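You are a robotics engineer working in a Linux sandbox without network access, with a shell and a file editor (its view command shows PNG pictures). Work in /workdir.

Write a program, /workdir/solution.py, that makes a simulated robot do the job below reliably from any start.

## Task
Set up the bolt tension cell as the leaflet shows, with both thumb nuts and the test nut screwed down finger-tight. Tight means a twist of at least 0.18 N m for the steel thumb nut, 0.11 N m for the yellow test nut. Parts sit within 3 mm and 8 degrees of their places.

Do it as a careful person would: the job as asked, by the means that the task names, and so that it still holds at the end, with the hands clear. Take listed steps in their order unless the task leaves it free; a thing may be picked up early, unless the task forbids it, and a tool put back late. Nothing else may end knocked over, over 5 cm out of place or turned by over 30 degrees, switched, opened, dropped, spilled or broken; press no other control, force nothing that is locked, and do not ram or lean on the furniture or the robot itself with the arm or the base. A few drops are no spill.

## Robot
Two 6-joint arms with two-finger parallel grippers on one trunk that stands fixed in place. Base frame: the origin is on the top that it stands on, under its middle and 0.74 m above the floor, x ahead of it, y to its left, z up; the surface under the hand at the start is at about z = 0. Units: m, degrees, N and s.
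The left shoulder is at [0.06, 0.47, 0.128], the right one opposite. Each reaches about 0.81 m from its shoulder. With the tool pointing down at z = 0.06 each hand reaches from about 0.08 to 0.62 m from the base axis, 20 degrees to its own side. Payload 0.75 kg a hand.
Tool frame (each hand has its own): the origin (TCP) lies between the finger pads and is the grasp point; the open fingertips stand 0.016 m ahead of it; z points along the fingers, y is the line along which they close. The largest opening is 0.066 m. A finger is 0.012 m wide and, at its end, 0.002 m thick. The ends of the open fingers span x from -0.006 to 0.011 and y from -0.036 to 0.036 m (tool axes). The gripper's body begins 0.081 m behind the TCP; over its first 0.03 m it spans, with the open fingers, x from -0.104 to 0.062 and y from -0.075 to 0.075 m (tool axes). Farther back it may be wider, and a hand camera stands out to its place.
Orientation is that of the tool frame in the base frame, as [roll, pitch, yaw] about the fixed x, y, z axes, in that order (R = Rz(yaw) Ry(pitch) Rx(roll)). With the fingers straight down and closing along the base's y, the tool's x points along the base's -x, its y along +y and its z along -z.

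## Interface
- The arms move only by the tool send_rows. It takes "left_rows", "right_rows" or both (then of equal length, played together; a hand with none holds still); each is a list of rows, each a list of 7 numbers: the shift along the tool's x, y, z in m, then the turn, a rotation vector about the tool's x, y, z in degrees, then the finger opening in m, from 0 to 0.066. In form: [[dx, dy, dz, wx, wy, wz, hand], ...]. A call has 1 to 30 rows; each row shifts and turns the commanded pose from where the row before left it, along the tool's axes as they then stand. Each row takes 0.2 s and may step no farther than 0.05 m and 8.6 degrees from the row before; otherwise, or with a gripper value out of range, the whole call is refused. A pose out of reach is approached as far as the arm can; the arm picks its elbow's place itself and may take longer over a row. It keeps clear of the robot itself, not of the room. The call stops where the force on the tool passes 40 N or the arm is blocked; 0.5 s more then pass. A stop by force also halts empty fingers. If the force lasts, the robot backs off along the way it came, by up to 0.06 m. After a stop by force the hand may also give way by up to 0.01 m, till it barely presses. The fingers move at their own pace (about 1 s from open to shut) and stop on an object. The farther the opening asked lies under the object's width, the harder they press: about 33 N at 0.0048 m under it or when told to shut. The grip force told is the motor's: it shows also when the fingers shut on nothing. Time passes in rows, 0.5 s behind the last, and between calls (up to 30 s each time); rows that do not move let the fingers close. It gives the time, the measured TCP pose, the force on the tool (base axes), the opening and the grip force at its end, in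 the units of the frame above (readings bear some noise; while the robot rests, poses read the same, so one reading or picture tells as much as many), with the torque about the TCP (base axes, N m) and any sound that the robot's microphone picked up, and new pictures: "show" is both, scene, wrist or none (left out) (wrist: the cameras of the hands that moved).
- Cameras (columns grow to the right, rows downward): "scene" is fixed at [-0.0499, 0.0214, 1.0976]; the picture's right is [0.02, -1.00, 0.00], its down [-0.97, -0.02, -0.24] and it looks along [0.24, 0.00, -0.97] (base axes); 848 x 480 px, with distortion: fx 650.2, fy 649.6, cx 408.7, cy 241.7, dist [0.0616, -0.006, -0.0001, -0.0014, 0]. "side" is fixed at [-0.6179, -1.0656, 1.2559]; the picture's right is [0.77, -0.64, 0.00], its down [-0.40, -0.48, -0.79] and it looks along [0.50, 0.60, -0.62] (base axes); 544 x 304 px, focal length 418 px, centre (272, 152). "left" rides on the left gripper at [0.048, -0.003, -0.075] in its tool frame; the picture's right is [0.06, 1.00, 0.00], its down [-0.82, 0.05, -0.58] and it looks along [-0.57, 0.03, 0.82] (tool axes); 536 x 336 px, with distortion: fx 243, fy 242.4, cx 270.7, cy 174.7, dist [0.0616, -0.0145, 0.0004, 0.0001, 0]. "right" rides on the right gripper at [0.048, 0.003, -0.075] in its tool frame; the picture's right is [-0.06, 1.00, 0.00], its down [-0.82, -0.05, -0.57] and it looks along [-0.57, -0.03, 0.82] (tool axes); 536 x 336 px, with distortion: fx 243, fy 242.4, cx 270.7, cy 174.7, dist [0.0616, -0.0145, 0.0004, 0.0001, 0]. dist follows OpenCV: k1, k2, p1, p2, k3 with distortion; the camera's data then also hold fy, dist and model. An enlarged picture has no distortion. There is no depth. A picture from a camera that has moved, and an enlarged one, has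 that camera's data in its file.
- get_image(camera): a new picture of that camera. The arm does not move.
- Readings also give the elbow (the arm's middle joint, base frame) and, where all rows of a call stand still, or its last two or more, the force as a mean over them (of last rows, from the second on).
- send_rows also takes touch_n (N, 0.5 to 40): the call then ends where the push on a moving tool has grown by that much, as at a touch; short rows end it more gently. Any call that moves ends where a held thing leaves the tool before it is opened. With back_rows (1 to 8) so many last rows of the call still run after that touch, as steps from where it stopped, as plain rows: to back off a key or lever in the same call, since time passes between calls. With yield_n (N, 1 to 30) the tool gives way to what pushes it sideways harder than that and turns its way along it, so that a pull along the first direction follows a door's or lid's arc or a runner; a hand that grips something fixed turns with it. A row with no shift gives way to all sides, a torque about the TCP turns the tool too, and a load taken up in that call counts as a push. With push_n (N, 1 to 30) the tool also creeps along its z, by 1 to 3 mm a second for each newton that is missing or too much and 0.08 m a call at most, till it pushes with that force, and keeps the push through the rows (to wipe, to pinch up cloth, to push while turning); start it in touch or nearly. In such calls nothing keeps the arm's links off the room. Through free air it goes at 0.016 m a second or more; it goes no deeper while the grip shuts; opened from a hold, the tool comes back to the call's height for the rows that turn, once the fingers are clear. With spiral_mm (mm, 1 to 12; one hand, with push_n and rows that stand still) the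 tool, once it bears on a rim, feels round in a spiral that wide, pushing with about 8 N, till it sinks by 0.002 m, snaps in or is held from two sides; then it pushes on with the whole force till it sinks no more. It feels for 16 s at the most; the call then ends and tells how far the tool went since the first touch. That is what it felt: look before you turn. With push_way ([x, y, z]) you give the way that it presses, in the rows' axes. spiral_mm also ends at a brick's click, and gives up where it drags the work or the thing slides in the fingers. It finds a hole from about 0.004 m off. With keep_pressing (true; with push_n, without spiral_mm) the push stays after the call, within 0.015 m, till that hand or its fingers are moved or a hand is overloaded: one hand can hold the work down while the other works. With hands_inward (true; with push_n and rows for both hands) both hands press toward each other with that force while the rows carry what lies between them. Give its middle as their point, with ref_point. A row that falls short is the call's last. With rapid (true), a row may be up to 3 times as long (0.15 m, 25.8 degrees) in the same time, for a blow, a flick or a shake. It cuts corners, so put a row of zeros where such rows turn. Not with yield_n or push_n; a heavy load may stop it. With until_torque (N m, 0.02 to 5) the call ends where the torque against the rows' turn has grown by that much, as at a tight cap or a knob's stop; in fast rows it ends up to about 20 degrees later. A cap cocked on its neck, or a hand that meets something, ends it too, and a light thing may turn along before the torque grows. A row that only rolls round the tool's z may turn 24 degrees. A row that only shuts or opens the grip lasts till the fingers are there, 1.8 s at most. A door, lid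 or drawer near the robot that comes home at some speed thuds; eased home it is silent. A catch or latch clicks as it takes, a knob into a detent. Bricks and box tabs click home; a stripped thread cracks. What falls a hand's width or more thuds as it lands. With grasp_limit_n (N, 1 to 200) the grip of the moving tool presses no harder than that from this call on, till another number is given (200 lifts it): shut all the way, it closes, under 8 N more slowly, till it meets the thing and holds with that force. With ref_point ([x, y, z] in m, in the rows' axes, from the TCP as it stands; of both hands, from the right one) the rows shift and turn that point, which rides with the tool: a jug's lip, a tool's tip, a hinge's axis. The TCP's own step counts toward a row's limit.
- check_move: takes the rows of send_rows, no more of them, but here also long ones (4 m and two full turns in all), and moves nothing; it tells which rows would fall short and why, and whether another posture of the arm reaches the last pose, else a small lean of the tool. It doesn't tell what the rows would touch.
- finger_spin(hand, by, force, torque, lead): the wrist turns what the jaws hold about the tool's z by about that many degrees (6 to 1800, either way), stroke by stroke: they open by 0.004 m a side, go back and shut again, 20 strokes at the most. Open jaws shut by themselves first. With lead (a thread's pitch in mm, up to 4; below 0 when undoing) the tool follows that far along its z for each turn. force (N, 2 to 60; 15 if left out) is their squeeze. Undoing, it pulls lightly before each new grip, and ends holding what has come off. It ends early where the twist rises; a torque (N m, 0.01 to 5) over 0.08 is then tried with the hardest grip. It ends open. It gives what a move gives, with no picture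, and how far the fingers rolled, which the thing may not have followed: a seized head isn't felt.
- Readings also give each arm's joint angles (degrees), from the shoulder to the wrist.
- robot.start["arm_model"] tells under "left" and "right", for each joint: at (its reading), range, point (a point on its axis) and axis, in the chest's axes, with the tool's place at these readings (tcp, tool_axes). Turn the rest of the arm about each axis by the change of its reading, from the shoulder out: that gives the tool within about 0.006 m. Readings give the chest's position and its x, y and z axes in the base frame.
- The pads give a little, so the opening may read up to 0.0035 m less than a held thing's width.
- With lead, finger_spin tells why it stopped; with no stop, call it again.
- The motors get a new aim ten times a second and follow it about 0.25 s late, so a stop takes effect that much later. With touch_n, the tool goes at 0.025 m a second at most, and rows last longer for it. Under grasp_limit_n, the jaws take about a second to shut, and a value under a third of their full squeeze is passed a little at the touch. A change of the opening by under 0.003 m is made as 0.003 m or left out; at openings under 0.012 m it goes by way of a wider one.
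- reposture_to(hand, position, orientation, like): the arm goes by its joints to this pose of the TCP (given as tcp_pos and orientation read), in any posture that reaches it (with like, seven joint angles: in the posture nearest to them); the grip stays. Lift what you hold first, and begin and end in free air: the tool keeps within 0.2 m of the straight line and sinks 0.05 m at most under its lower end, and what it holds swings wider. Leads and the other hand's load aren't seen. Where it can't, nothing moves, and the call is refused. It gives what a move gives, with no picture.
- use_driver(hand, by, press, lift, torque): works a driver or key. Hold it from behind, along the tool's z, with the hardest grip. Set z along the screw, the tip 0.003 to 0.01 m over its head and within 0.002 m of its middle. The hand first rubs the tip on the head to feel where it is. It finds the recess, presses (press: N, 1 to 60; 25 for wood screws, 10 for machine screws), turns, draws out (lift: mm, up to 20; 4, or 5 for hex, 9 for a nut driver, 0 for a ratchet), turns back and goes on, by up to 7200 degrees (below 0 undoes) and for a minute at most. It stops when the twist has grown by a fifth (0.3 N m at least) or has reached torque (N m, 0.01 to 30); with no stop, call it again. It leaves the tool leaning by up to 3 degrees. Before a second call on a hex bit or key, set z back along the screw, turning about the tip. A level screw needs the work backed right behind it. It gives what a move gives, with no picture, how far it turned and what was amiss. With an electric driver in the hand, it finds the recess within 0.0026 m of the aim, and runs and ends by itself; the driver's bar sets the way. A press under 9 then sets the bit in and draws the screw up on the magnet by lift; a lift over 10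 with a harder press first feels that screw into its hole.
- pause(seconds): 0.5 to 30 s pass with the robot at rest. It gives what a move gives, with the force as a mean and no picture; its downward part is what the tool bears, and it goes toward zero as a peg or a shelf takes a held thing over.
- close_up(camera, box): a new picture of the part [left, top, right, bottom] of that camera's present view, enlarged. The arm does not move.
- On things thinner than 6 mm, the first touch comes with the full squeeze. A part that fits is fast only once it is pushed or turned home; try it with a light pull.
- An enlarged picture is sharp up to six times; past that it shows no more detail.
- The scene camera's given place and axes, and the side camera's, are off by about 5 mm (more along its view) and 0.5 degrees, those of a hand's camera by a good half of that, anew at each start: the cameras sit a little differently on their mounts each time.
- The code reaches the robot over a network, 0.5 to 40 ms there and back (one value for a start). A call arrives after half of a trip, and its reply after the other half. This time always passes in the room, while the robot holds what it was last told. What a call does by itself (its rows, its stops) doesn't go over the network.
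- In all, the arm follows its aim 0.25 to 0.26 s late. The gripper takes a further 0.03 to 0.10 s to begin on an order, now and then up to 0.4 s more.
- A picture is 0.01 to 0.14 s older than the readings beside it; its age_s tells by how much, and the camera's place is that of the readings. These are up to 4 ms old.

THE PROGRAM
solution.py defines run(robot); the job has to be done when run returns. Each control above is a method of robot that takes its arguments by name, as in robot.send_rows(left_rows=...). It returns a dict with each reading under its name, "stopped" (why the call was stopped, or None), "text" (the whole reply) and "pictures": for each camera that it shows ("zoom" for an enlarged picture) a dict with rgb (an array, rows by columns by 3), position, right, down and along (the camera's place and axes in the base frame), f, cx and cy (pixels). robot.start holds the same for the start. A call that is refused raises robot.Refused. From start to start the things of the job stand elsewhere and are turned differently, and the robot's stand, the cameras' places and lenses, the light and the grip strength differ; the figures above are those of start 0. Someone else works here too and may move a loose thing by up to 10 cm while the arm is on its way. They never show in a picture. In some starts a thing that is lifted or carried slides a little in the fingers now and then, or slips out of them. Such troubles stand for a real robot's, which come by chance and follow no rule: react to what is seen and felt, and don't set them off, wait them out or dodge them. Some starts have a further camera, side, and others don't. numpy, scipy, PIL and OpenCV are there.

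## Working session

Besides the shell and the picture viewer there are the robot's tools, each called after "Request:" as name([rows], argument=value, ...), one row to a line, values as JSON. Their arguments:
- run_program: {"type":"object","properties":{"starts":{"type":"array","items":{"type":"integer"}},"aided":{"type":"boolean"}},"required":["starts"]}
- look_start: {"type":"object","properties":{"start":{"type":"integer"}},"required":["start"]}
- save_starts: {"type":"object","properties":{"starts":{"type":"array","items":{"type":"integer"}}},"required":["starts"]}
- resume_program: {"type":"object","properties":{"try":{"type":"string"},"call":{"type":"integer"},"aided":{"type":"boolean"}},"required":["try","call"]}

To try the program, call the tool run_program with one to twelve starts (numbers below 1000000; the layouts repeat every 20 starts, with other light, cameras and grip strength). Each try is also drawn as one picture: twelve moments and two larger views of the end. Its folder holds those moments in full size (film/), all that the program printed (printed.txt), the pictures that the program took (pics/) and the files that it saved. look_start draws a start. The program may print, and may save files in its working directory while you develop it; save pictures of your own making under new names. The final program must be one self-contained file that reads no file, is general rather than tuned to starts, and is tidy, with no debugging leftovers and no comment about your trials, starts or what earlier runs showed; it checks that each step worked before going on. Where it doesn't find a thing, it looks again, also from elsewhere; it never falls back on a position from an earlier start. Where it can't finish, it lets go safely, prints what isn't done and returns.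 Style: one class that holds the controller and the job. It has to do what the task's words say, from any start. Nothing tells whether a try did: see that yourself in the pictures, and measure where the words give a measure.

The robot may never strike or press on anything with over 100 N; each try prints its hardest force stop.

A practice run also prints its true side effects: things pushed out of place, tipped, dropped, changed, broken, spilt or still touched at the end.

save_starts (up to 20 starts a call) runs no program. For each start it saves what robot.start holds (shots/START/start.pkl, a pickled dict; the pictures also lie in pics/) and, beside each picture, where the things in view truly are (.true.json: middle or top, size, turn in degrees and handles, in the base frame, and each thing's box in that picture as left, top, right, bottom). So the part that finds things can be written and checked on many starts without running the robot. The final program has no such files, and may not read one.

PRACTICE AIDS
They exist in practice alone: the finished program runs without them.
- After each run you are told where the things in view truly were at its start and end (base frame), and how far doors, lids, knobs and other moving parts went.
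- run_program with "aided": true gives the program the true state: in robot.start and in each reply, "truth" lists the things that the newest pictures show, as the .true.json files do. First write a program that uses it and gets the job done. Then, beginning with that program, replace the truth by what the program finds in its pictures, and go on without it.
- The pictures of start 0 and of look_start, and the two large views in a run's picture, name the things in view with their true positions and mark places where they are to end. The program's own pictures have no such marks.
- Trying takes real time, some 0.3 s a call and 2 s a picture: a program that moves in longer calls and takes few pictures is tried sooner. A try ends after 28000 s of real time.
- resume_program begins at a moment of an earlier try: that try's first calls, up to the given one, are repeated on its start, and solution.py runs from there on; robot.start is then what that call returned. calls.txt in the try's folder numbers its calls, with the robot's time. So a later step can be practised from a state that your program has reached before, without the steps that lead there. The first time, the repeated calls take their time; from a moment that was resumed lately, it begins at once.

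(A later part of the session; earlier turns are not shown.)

View /workdir/tmp/a.png

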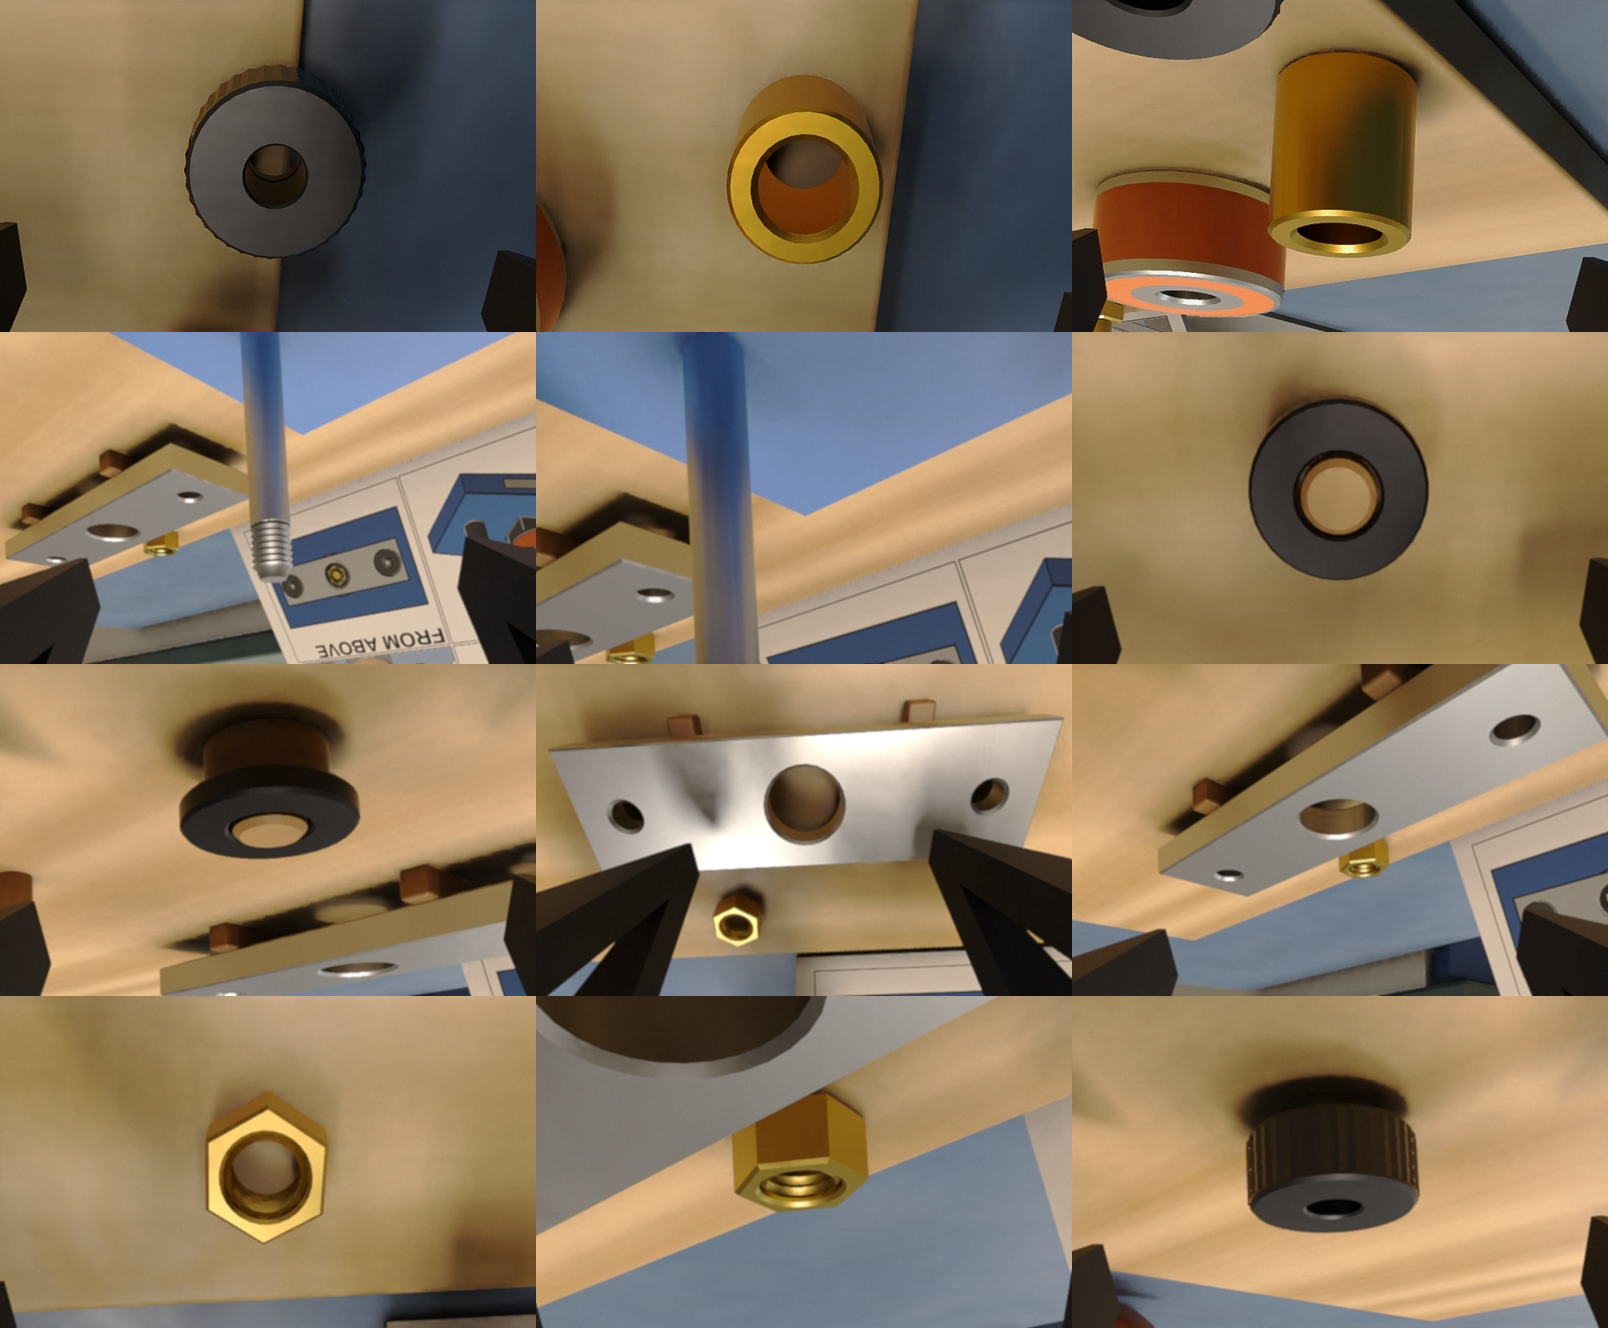

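```bash
cd /workdir && ls && wc -l src/*.py dev/*.py
```

```text
dev
pics
py
runs
shots
solution.py
src
start0
tmp
  350 src/core.py
  398 src/job.py
  114 src/robot_model.py
   77 src/shapes.py
   68 dev/basic.py
   46 dev/calfit.py
   48 dev/dims.py
   29 dev/dv.py
   28 dev/exp1.py
   21 dev/exp2.py
   17 dev/exp3.py
   18 dev/fing.py
   42 dev/fing2.py
   68 dev/harness.py
   25 dev/jdata.py
   15 dev/plot.py
   54 dev/regress.py
    9 dev/show.py
 1427 total
```

```bash
cd /workdir && cat src/core.py
```

```text
from types import SimpleNamespace as Record

import cv2
import numpy as np
from scipy.spatial.transform import Rotation

DEG = np.pi / 180
X, Y, Z = np.eye(3)


# ------------------------------------------------------------------ poses

def turn(vector):
    return cv2.Rodrigues(np.asarray(vector, float))[0]


def turn_vector(R):
    return Rotation.from_matrix(R).as_rotvec()


def frame(R=None, p=(0, 0, 0)):
    T = np.eye(4)
    T[:3, :3] = np.eye(3) if R is None else R
    T[:3, 3] = p
    return T


def shift(x=0.0, y=0.0, z=0.0):
    return frame(p=(x, y, z))


def spin(axis, degrees):
    return frame(turn(axis * degrees * DEG))


def inverse(T):
    return frame(T[:3, :3].T, -T[:3, :3].T @ T[:3, 3])


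def apply(T, points):
    return np.asarray(points, float) @ T[:3, :3].T + T[:3, 3]


def nudge(twist, pivot):
    """The motion that shifts by twist[:3] and turns by twist[3:] about the pivot."""
    R = turn(twist[3:])
    return frame(R, pivot + twist[:3] - R @ pivot)


def difference(A, B):
    """The twist, about B's origin, that takes B to A."""
    return np.r_[A[:3, 3] - B[:3, 3], turn_vector(A[:3, :3] @ B[:3, :3].T)]


def unit(v):
    return v / np.linalg.norm(v, axis=-1, keepdims=True)


def spread(x=0.0, y=0.0, z=0.0, rx=0.0, ry=0.0, rz=0.0, axes=None):
    """Columns of the twists by which a pose may be off (mm and degrees)."""
    sizes = np.array([x, y, z, rx * DEG, ry * DEG, rz * DEG])
    L = np.diag(sizes)[:, sizes > 0]
    return L if axes is None else np.kron(np.eye(2), axes[:3, :3]) @ L


# ------------------------------------------------------------------ shapes

def join(*pieces):
    return {k: [e for p in pieces for e in p.get(k, [])] for k in ('lines', 'circles', 'walls', 'solids')}


def shape(*pieces):
    """Edges to be seen in pictures, and solids that hide them and stand in the hand's way."""
    return Record(**join(*pieces))


def circles(*rings, at=(0, 0)):
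    return {'circles': [(np.array([*at, z]), r) for r, z in rings]}


def wall(r, z0, z1, at=(0, 0)):
    return {'walls': [(np.array(at, float), r, z0, z1)]}


def rectangle(a, b):
    return np.array([[a, b], [-a, b], [-a, -b], [a, -b]]) / 2


def hexagon(across):
    angles = (np.arange(6) * 60 + 30) * DEG
    return across / np.sqrt(3) * np.c_[np.cos(angles), np.sin(angles)]


def loop(polygon, *heights):
    return {'lines': [(np.r_[a, z], np.r_[b, z]) for z in heights
                      for a, b in zip(polygon, np.roll(polygon, -1, 0))]}


def posts(polygon, z0, z1):
    return {'lines': [(np.r_[a, z0], np.r_[a, z1]) for a in polygon]}


def solid(z0, z1, outer, *holes):
    """A slab between two heights; outlines are convex polygons or (radius, x, y)."""
    return {'solids': [(z0, z1, outer, holes)]}


def crossing(outline, origin, rays, t0, t1, grow):
    """Clips the ray intervals to an outline that is grown by a margin."""
    o, d = origin[:, :2], rays[:, :2]
    if isinstance(outline, tuple):
        o = o - outline[1:]
        a = (d * d).sum(1) + 1e-12
        middle = -(o * d).sum(1) / a
        half = np.sqrt(np.maximum(middle ** 2 - ((o * o).sum(1) - (outline[0] + grow) ** 2) / a, 0))
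        return np.maximum(t0, middle - half), np.minimum(t1, middle + half)
    normals = unit((np.roll(outline, -1, 0) - outline) @ [[0, -1], [1, 0]])
    rate = d @ normals.T + 1e-12
    t = ((outline * normals).sum(1) + grow - o @ normals.T) / rate
    return (np.maximum(t0, np.where(rate < 0, t, -np.inf).max(1)),
            np.minimum(t1, np.where(rate > 0, t, np.inf).min(1)))


def hidden(body, points, eye, margin=0.12):
    """Which points a body hides from the eye."""
    back = inverse(body.T)
    origin = apply(back, points)
    rays = apply(back, eye) - origin
    length = np.linalg.norm(rays, axis=1)
    rays /= length[:, None]
    inside = np.zeros(len(points))
    for z0, z1, outer, holes in body.shape.solids:
        ends = (np.array([[z0 + margin], [z1 - margin]]) - origin[:, 2]) / (rays[:, 2] + 1e-12)
        t0, t1 = crossing(outer, origin, rays, np.maximum(ends.min(0), 0), np.minimum(ends.max(0), length), -margin)
        inside += np.maximum(t1 - t0, 0)
        for hole in holes:
            h0, h1 = crossing(hole, origin, rays, t0, t1, margin)
            inside -= np.maximum(h1 - h0, 0)
    return inside > 0.02


def outline_points(body, view, spacing):
    """Points and tangents, in the body's frame, along its edges about `spacing` pixels apart."""
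    eye = apply(inverse(body.T), view.T[:3, 3])
    lines = list(body.shape.lines)
    for at, r, z0, z1 in body.shape.walls:
        way = eye[:2] - at
        far = np.linalg.norm(way)
        if far > 1.2 * r:
            for side in (-1, 1):
                angle = np.arctan2(way[1], way[0]) + side * np.arccos(r / far)
                foot = at + r * np.array([np.cos(angle), np.sin(angle)])
                lines.append((np.r_[foot, z0], np.r_[foot, z1]))
    points, tangents = [], []
    for a, b in lines:
        way = unit(b - a)
        nearest = a + way * np.clip((eye - a) @ way, 0, np.linalg.norm(b - a)) - eye
        seen = np.linalg.norm(np.cross(b - a, unit(nearest))) * view.f / np.linalg.norm(nearest)
        n = int(np.clip(seen / spacing, 1, 300))
        points.append(a + (np.arange(n)[:, None] + 0.5) / n * (b - a))
        tangents.append(np.tile(way, (n, 1)))
    for centre, r in body.shape.circles:
        n = int(np.clip(6 * r * view.f / np.linalg.norm(centre - eye) / spacing, 10, 160))
        angles = np.arange(n) * 2 * np.pi / n
        points.append(centre + r * np.c_[np.cos(angles), np.sin(angles), np.zeros(n)])
        tangents.append(np.c_[-np.sin(angles), np.cos(angles), np.zeros(n)])
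    groups = np.repeat(np.arange(len(points)), [len(p) for p in points])
    return np.vstack(points), np.vstack(tangents), groups


# ------------------------------------------------------------------ pictures

def make_view(picture):
    """A picture without distortion, with its camera's given pose in mm."""
    axes = np.array([picture['right'], picture['down'], picture['along']], float).T
    u, _, vt = np.linalg.svd(axes)
    rgb = np.ascontiguousarray(picture['rgb'])
    centre = np.array([picture['cx'], picture['cy']], float) - 0.5
    if picture.get('dist') is not None:
        K = np.array([[picture['f'], 0, centre[0]], [0, picture.get('fy', picture['f']), centre[1]], [0, 0, 1]])
        square = K.copy()
        square[1, 1] = picture['f']
        rgb = cv2.undistort(rgb, K, np.asarray(picture['dist'], float), None, square)
    return Record(rgb=rgb, f=float(picture['f']), centre=centre, size=np.array(rgb.shape[1::-1]),
                  T=frame(u @ vt, 1000 * np.asarray(picture['position'], float)), shadow=None, only=None, cache={})


def project(view, points):
    local = apply(inverse(view.T), points)
    return local[..., :2] / np.maximum(local[..., 2:], 1e-3) * view.f + view.centre


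def back_project(view, pixels, height):
    """Where the rays through these pixels meet a level plane."""
    pixels = np.asarray(pixels, float)
    rays = np.concatenate([(pixels - view.centre) / view.f, np.ones_like(pixels[..., :1])], -1) @ view.T[:3, :3].T
    return view.T[:3, 3] + rays * (height - view.T[2, 3]) / rays[..., 2:]


def smoothed(view, sigma):
    if sigma not in view.cache:
        tone = 16 * np.sqrt(view.rgb.astype(np.float32) + 6)
        view.cache[sigma] = cv2.GaussianBlur(tone, (0, 0), sigma)
    return view.cache[sigma]


def edge_field(view, sigma):
    """Per pixel, the edge direction as a doubled angle, near length 1 on clear edges."""
    if ('field', sigma) not in view.cache:
        image = smoothed(view, sigma)
        gx, gy = (cv2.Sobel(image, cv2.CV_32F, dx, 1 - dx, ksize=1) / 2 for dx in (1, 0))
        xx, yy, xy = (gx * gx).sum(2), (gy * gy).sum(2), (gx * gy).sum(2)
        floor = max((5.0 / sigma) ** 2, 6 * np.median((xx + yy)[::4, ::4]))
        view.cache['field', sigma] = np.dstack([xx - yy, 2 * xy]) / (xx + yy + floor)[..., None]
    return view.cache['field', sigma]


def lookup(image, pixels):
    pixels = np.asarray(pixels, np.float32)
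    return cv2.remap(image, pixels[..., 0], pixels[..., 1], cv2.INTER_LINEAR, borderMode=cv2.BORDER_REPLICATE)


def visible_edges(view, body, others=(), spacing=3.0, border=3):
    """The points of a body's edges that the view shows, with their pixels and image normals."""
    local, tangents, groups = outline_points(body, view, spacing)
    points = apply(body.T, local)
    pixels = project(view, points)
    along = project(view, points + 0.05 * tangents @ body.T[:3, :3].T) - pixels
    depth = (points - view.T[:3, 3]) @ view.T[:3, 2]
    keep = (depth > 20) & (pixels > border).all(1) & (pixels < view.size - 1 - border).all(1)
    keep &= np.linalg.norm(along, axis=1) * depth > 0.005 * view.f
    keep &= view.only is None or view.only is body
    if view.shadow is not None:
        column, row = pixels[keep].astype(int).T
        beside = np.abs(apply(inverse(view.T @ view.hand), points[keep])[:, 1]) > view.between
        keep[keep] = ~(beside & (view.shadow[row, column] > 0))
    for other in [body] + [o for o in others if o is not body]:
        if keep.any():
            keep[keep] = ~hidden(other, points[keep], view.T[:3, 3])
    return Record(body=body, view=view, local=local[keep], pixels=pixels[keep], groups=groups[keep],
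                  normals=unit(along[keep] @ [[0, 1], [-1, 0]]))


def doubled(normals):
    return np.c_[normals[:, 0] ** 2 - normals[:, 1] ** 2, 2 * normals[:, 0] * normals[:, 1]]


def support(edges, sigma=1.0):
    """Per edge point, how clearly the picture has an edge of that direction there (up to 1)."""
    if not len(edges.pixels):
        return np.zeros(0)
    return (lookup(edge_field(edges.view, sigma), edges.pixels[None])[0] * doubled(edges.normals)).sum(1)


def best_shifts(view, pixels, normals, reach, sigma, count=1):
    """The image shifts, within reach, at which edge points find the most support: (score, shift)."""
    field = edge_field(view, sigma)
    reach = int(reach)
    low = np.floor(pixels.min(0)).astype(int) - 1
    size = np.ceil(pixels.max(0)).astype(int) + 2 - low
    template = np.zeros((size[1], size[0], 2), np.float32)
    column, row = (np.rint(pixels).astype(int) - low).T
    np.add.at(template, (row, column), doubled(normals) / len(pixels))
    corner = np.float32([[1, 0, reach - low[0]], [0, 1, reach - low[1]]])
    patch = cv2.warpAffine(field, corner, tuple(int(s) for s in size + 2 * reach), flags=cv2.INTER_NEAREST)
    scores = cv2.matchTemplate(patch, template, cv2.TM_CCORR)
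    found = []
    for _ in range(count):
        _, score, _, at = cv2.minMaxLoc(scores)
        found.append((score, np.array(at, float) - reach))
        cv2.circle(scores, at, int(3 * sigma + 1), -1, -1)
    return found


def edge_candidates(edges, reach, sigma):
    """Along each normal, the offsets and strengths of the picture's edges."""
    step = max(0.5, sigma / 2)
    offsets = np.arange(-np.ceil(reach / step) - 2, np.ceil(reach / step) + 3) * step
    pixels = edges.pixels[:, None] + offsets[:, None] * edges.normals[:, None]
    side = edges.normals[:, None] @ [[0, 1], [-1, 0]] * sigma
    image = smoothed(edges.view, sigma)
    before, middle, after = (lookup(image, pixels + k * side) for k in (-1, 0, 1))
    profile = (before + middle + after) / 3
    across = np.linalg.norm(profile[:, 2:] - profile[:, :-2], axis=2) / (2 * step)
    lengthwise = np.linalg.norm(after - before, axis=2)[:, 2:-2] / (2 * sigma)
    a, b, c = across[:, :-2], across[:, 1:-1], across[:, 2:]
    places = offsets[2:-2] + step * np.clip(0.5 * (a - c) / np.minimum(a - 2 * b + c, -1e-6), -0.5, 0.5)
    clear = np.maximum(b - 1.5 * lengthwise, 0) * sigma
    strength = np.where((b >= a) & (b > c), clear ** 2 / (clear ** 2 + 16) * (1 + clear / 20), 0)
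    best = np.argsort(-strength, axis=1)[:, :5]
    return np.take_along_axis(places, best, 1), np.take_along_axis(strength, best, 1)


def fit(views, bodies, camera=None, windows=(6, 3, 1.5, 0.8), others=(), spacing=3.0):
    """Fits poses to the pictures' edges, from wide search windows (pixels) to narrow ones.

    Bodies with a `free` spread move, and so does the views' one camera if `camera` has one;
    each is drawn towards its `prior` pose. Returns the covariance of each one's twist.
    """
    movers = [b for b in [camera] + list(bodies) if b is not None and b.free is not None]
    starts = np.cumsum([0] + [m.free.shape[1] for m in movers])
    spans = {id(m): slice(a, b) for m, a, b in zip(movers, starts, starts[1:])}
    mounts = [inverse(camera.T) @ v.T for v in views] if camera else None
    information = np.eye(starts[-1])
    for window in windows:
        sigma = 0.8 if window < 2 else 1.2 if window < 5 else 2.0
        found = [visible_edges(v, b, [*bodies, *others], spacing) for v in views for b in bodies]
        found = [e for e in found if len(e.pixels)]
        for e in found:
            e.places, e.strength = edge_candidates(e, 2.5 * window, sigma)
            e.share = 1 / np.sqrt(1 + np.bincount(e.groups)[e.groups] / 12)
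        for width in window * np.array([1.0, 0.8, 0.65, 0.5]):
            information = np.eye(starts[-1])
            pull = np.concatenate([np.linalg.pinv(m.free) @ difference(m.prior, m.T) for m in movers])
            for e in found:
                points = apply(e.body.T, e.local)
                local = apply(inverse(e.view.T), points)
                flat = local[:, :2] / local[:, 2:]
                moved = ((flat * e.view.f + e.view.centre - e.pixels) * e.normals).sum(1)
                misses = e.places - moved[:, None]
                belief = e.strength * np.exp(-0.5 * (misses / width) ** 2)
                total = belief.sum(1)
                miss = (belief * misses).sum(1) / (total + 1e-9)
                weight = e.share * total / (total + 0.2) / (width + 0.3) ** 2
                slope = np.c_[e.normals, -(e.normals * flat).sum(1)] * e.view.f / local[:, 2:] @ e.view.T[:3, :3].T
                J = np.zeros((len(points), starts[-1]))
                for mover, sign in ((e.body, 1), (camera, -1)):
                    if id(mover) in spans:
                        J[:, spans[id(mover)]] = sign * np.c_[slope, np.cross(points - mover.T[:3, 3], slope)] @ mover.free
                information += J.T @ (J * weight[:, None])
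                pull += J.T @ (weight * miss)
            step = np.linalg.solve(information, pull)
            for m in movers:
                m.T = nudge(m.free @ step[spans[id(m)]], m.T[:3, 3]) @ m.T
            if camera:
                for view, mount in zip(views, mounts):
                    view.T = camera.T @ mount
    covariance = np.linalg.inv(information)
    for m in movers:
        m.covariance = m.free @ covariance[spans[id(m)], spans[id(m)]] @ m.free.T


def body_of(form, T, free=None, prior=None):
    return Record(shape=form, T=T.copy(), free=free, prior=T.copy() if prior is None else prior.copy())


def agreement(views, bodies, others=()):
    """The mean support of the bodies' edges and the number of points it rests on."""
    values = np.concatenate([support(visible_edges(v, b, [*bodies, *others])) for v in views for b in bodies])
    return (float(values.mean()) if len(values) else 0.0), len(values)
```

```bash
cd /workdir && cat src/shapes.py src/robot_model.py
```

```text
from core import *

# ------------------------------------------------------------------ the things of the job
# A part has its origin in its middle and its z along its bore or shank. The board and the base
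# have theirs on the table, with x along the line of the studs.

BOARD_TOP, BASE_TOP, POCKET_FLOOR, STUD_TOP, STUD = 12.0, 32.0, 20.0, 89.0, 55.0


def tube(outer, bore, height, bevel, bore_bevel):
    h = height / 2
    rims = ((outer - bevel, h), (outer, h - bevel), (bore + bore_bevel, h), (bore, h - bore_bevel))
    waist = h - max(bevel, bore_bevel)
    return join(circles(*[(r, s * z) for s in (-1, 1) for r, z in rims]), wall(outer, bevel - h, h - bevel),
                solid(-h, h, (outer - bevel, 0, 0), (bore + bore_bevel, 0, 0)),
                solid(-waist, waist, (outer, 0, 0), (bore, 0, 0)))


def prism(polygon, z0, z1, *holes):
    return join(loop(polygon, z0, z1), posts(polygon, z0, z1), solid(z0, z1, polygon, *holes))


def block(a, b, x, y, top):
    return solid(BOARD_TOP, top, rectangle(a, b) + (x, y))


BOARD = shape(loop(rectangle(800, 260), BOARD_TOP), solid(0, BOARD_TOP, rectangle(800, 260)),
              loop(rectangle(170, 20) + (0, -117), BOARD_TOP),
              loop(rectangle(36, 36) + (-150, 50), 20), block(36, 36, -150, 50, 20),
              block(8, 50, 165, 55, 20), block(8, 50, 235, 55, 20),
              *[block(27, 27, x, y, 20) for x in (-74.5, 74.5) for y in (-39.5, 39.5)],
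              *[join(circles((4, 26), at=(x, -40)), solid(BOARD_TOP, 26, (4, x, -40))) for x in (-230, 230)],
              solid(BOARD_TOP, 21, (9, 150, -40)), solid(BOARD_TOP, 27, (5.5, 150, -40)))
BASE = shape(loop(rectangle(160, 90), BASE_TOP), loop(rectangle(39, 31), BASE_TOP),
             solid(BOARD_TOP, BASE_TOP, rectangle(160, 90), rectangle(37, 29)),
             *[join(circles((2.7, STUD_TOP), at=(x, 0)), wall(4, BASE_TOP, STUD_TOP - 1, at=(x, 0)),
                    solid(BASE_TOP, STUD_TOP - 1, (4, x, 0))) for x in (-STUD, STUD)])
TABLE = shape(solid(-30, 0, rectangle(3000, 3000)))
LEAFLET = shape(solid(-30, 4, rectangle(430, 340) + (0, 165)))
LEAFLET_ON_BOARD = shift(y=139) @ spin(X, 54)


def kind(form, height, grips, depth, step=15, flips=True):
    """`grips` are (turn, width) across it, `depth` is how far the fingertips go below its top,
    `step` the turn after which it looks the same, and `flips` whether either end may be up."""
    ring = np.c_[np.cos(np.arange(12) * 30 * DEG), np.sin(np.arange(12) * 30 * DEG)]
    hull = [(*p, z) for z0, z1, outer, _ in form.solids for z in (z0, z1)
            for p in (ring * outer[0] if isinstance(outer, tuple) else
                      np.linspace(outer, np.roll(outer, 1, 0), 8, endpoint=False).reshape(-1, 2))]
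    return Record(shape=form, hull=np.array(hull), height=height, grips=grips, depth=depth, step=step, flips=flips)


def all_round(width, step=15, first=0):
    return [(yaw, width) for yaw in range(first, 360, step)]


KINDS = {
    'holder': kind(shape(loop(rectangle(36, 28), -12, 12), posts(rectangle(36, 28), -12, 12),
                         loop(hexagon(21), 12), loop(hexagon(19), 6), solid(-12, 6, rectangle(36, 28)),
                         solid(6, 12, rectangle(36, 28), hexagon(19))),
                   24, all_round(28, 180) + all_round(36, 180, 90), 8.5, 180, False),
    'bolt': kind(shape(prism(hexagon(18), -33.75, -26.25), circles((4.2, 33.75), (6, 31.75), (6, -26.25)),
                       wall(6, -26.25, 31.75), solid(-26.25, 33, (6, 0, 0))),
                 67.5, all_round(12), 36, 60, False),
    'ring': kind(shape(tube(21.5, 6.5, 22, 1.0, 0.8), circles((11.8, 11), (19.7, 11))), 22, all_round(43), 14),
    'sleeve': kind(shape(tube(9, 4.5, 37, 0.6, 0.8)), 37, all_round(18), 16),
    'plate': kind(shape(prism(rectangle(140, 40), -5, 5, (12, 0, 0), (4.8, STUD, 0), (4.8, -STUD, 0)),
                        circles((12.5, 5), (12, -5)),
                        *[circles((5.5, 5), (4.8, -5), at=(x, 0)) for x in (-STUD, STUD)]),
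                  10, all_round(40, 180), 9.5, 180),
    'thumb nut': kind(shape(circles((12.7, 7.5), (12.7, -7.5), (4.5, 7.5), (4.5, -7.5)), wall(12.8, -7.5, 7.5),
                            solid(-7.5, 7.5, (12.7, 0, 0), (4.5, 0, 0))), 15, all_round(26), 11),
    'bush': kind(shape(tube(11, 6.5, 24, 0.6, 0.8)), 24, all_round(22), 8),
    'washer': kind(shape(tube(13.5, 6.5, 4, 0.5, 0.6)), 4, all_round(27), 6.5),
    'test nut': kind(shape(prism(hexagon(18), -5.4, 5.4, (7, 0, 0)), circles((7, 5.4), (7, -5.4))),
                     10.8, all_round(18, 60, 30), 8),
}
from core import *

# ------------------------------------------------------------------ the arms

SHOULDERS = {'left': np.array([60.0, 470, 128]), 'right': np.array([60.0, -470, 128])}
JOINT_AXES = (Z, Y, Y, Z, Y, Z)
LINKS = np.array([[0, 0, 0], [59.5, 0, 300], [0, 0, 300], [0, 0, 0], [0, 0, 0], [0, 0, 200]])
JOINT_LOW = np.array([-170, -100, 24, -170, 12, -170]) * DEG
JOINT_HIGH = np.array([170, 66, 168, 170, 122, 170]) * DEG
DOWN = frame(np.diag([-1.0, 1, -1]))
WIDEST = 66.0

# How far a joint's command leads the joint while it turns backward and forward.
JOINT_LAG = np.array([[-0.14, -1.65, -0.9, -0.2, -0.26, -0.14], [0.14, 0.1, 0.1, 0.2, 0.26, 0.14]]) * DEG
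JOINT_SCATTER = 0.1 * DEG
JOINT_CHOICES = np.array(list(np.ndindex(*[2] * 6))[1:])

# Sizes of the terms of error_terms; the last six change from posture to posture.
ERROR_SIZES = np.r_[[2.0] * 6, [0.8] * 5, 0.6, 0.6, 2, 2, 10, 10, 5, [0.6] * 3, [0.25] * 3]

# Corners of a finger's outline as the hand camera sees it; y counts outward from the pad.
FINGER = np.array([[12.3, 11.42, -6.47], [8.45, 0.06, 15.33], [-1.69, -0.13, 14.75], [-23.67, 6.1, -45.31]])
FINGER_SHADOW = np.array([[14.8, 400, -20.7], [14.8, 18.8, -20.7], *FINGER[1:3], [-33, 8.6, -70], [-33, 400, -70]])


def chain(side, q):
    """The tool's pose at these joint angles, and a point on each joint's axis and its direction."""
    R, p = np.eye(3), SHOULDERS[side]
    points, axes = [], []
    for angle, axis, link in zip(q, JOINT_AXES, LINKS):
        points.append(p)
        axes.append(R @ axis)
        R = R @ turn(axis * angle)
        p = p + R @ link
    return frame(R, p), points, axes


def joints_for(side, poses):
    """The joint angles for one pose or many; the elbow is straight for those out of reach."""
    poses = np.asarray(poses)
    wrist = poses[..., :3, 3] - poses[..., :3, 2] * LINKS[5, 2] - SHOULDERS[side]
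    upper, fore, crank = np.linalg.norm(LINKS[1]), LINKS[2, 2], np.arctan2(LINKS[1, 0], LINKS[1, 2])
    bend = np.arccos(np.clip(((wrist ** 2).sum(-1) - upper ** 2 - fore ** 2) / (2 * upper * fore), -1, 1))
    swing = np.arctan2(wrist[..., 1], wrist[..., 0])
    lean = (np.arctan2(np.hypot(wrist[..., 0], wrist[..., 1]), wrist[..., 2])
            - np.arctan2(fore * np.sin(bend), upper + fore * np.cos(bend)))
    forearm = Rotation.from_euler('ZY', np.stack([swing, lean + bend], -1).reshape(-1, 2)).as_matrix()
    M = (forearm.transpose(0, 2, 1) @ poses[..., :3, :3].reshape(-1, 3, 3)).reshape(poses.shape[:-2] + (3, 3))
    return np.stack([swing, lean - crank, bend + crank, np.arctan2(M[..., 1, 2], M[..., 0, 2]),
                     np.arccos(np.clip(M[..., 2, 2], -1, 1)), np.arctan2(M[..., 2, 1], -M[..., 2, 0])], -1)


def joint_room(q):
    """Degrees left to the nearest joint limit."""
    return np.minimum(q - JOINT_LOW, JOINT_HIGH - q).min(-1) / DEG


def error_terms(side, q):
    """Twists of the tool per unit of joint offset, sag, stand tilt, link length, stand shift and the rest."""
    T, points, axes = chain(side, q)
    tcp = T[:3, 3]

    def about(axis, point):
        return np.r_[np.cross(axis, tcp - point), axis] * DEG

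    joints = [about(a, p) for a, p in zip(axes, points)]
    loads = ((1, points[2]), (1, points[3]), (2, points[3]), (3, tcp), (4, tcp))
    sags = [joints[j] * (np.cross(Z, load - points[j]) @ axes[j]) / 300 for j, load in loads]
    lengths = [np.r_[unit(points[j + 1] - points[j]), 0, 0, 0] for j in (1, 2)]
    return np.array([*joints, *sags, about(X, points[0]), about(Y, points[0]), *lengths,
                     *np.eye(6)[:3], *np.eye(6)[:3], *(np.eye(6)[3:] * DEG)]).T


def both_fingers(points, opening):
    return [(np.asarray(points) + [0, opening / 2, 0]) * [1, side, 1] for side in (-1, 1)]


def hand_points(opening):
    """Points over the fingers, the gripper's body, its camera and the wrist, in the tool's frame."""
    finger = []
    for back in (0, 3, 6, 10, 15, 21, 28, 36, 45, 55, 66, 78, 90):
        xs = np.linspace(-2.5 - 0.37 * back, 9 + 0.18 * back, 3 + back // 12)
        ys = np.linspace(0.1 * max(back - 15, 0), 2 + 0.48 * back, 2 + back // 15)
        finger += [(x, y, 15.6 - back) for x in xs for y in ys]
    body = [(x, y, z) for x in np.linspace(-104, 62, 12) for y in np.linspace(-75, 75, 11) for z in (-81, -111)]
    camera = [(x, y, z) for x in (38, 52, 68) for y in (-22, 0, 22) for z in (-64, -90)]
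    wrist = [(x, y, z) for x in (-55, 0, 55) for y in (-55, 0, 55) for z in (-150, -195, -240)]
    return np.vstack(both_fingers(finger, opening) + [body, camera, wrist])


def blend(A, B, share):
    return nudge(difference(B, A) * share, A[:3, 3]) @ A


def raised(T, height):
    return shift(z=height) @ T


def tilt(T):
    return np.arccos(np.clip(T[2, 2], -1, 1)) / DEG


def gap(body, points):
    """The distance of each point from a body's solids, holes left aside; below zero inside."""
    local = apply(inverse(body.T), points)
    nearest = np.full(local.shape[:-1], np.inf)
    for z0, z1, outer, _ in body.shape.solids:
        if isinstance(outer, tuple):
            sideways = np.linalg.norm(local[..., :2] - outer[1:], axis=-1) - outer[0]
        else:
            normals = unit((np.roll(outer, -1, 0) - outer) @ [[0, -1], [1, 0]])
            sideways = (local[..., :2] @ normals.T - (outer * normals).sum(1)).max(-1)
        nearest = np.minimum(nearest, np.maximum(sideways, np.maximum(z0 - local[..., 2], local[..., 2] - z1)))
    return nearest
```

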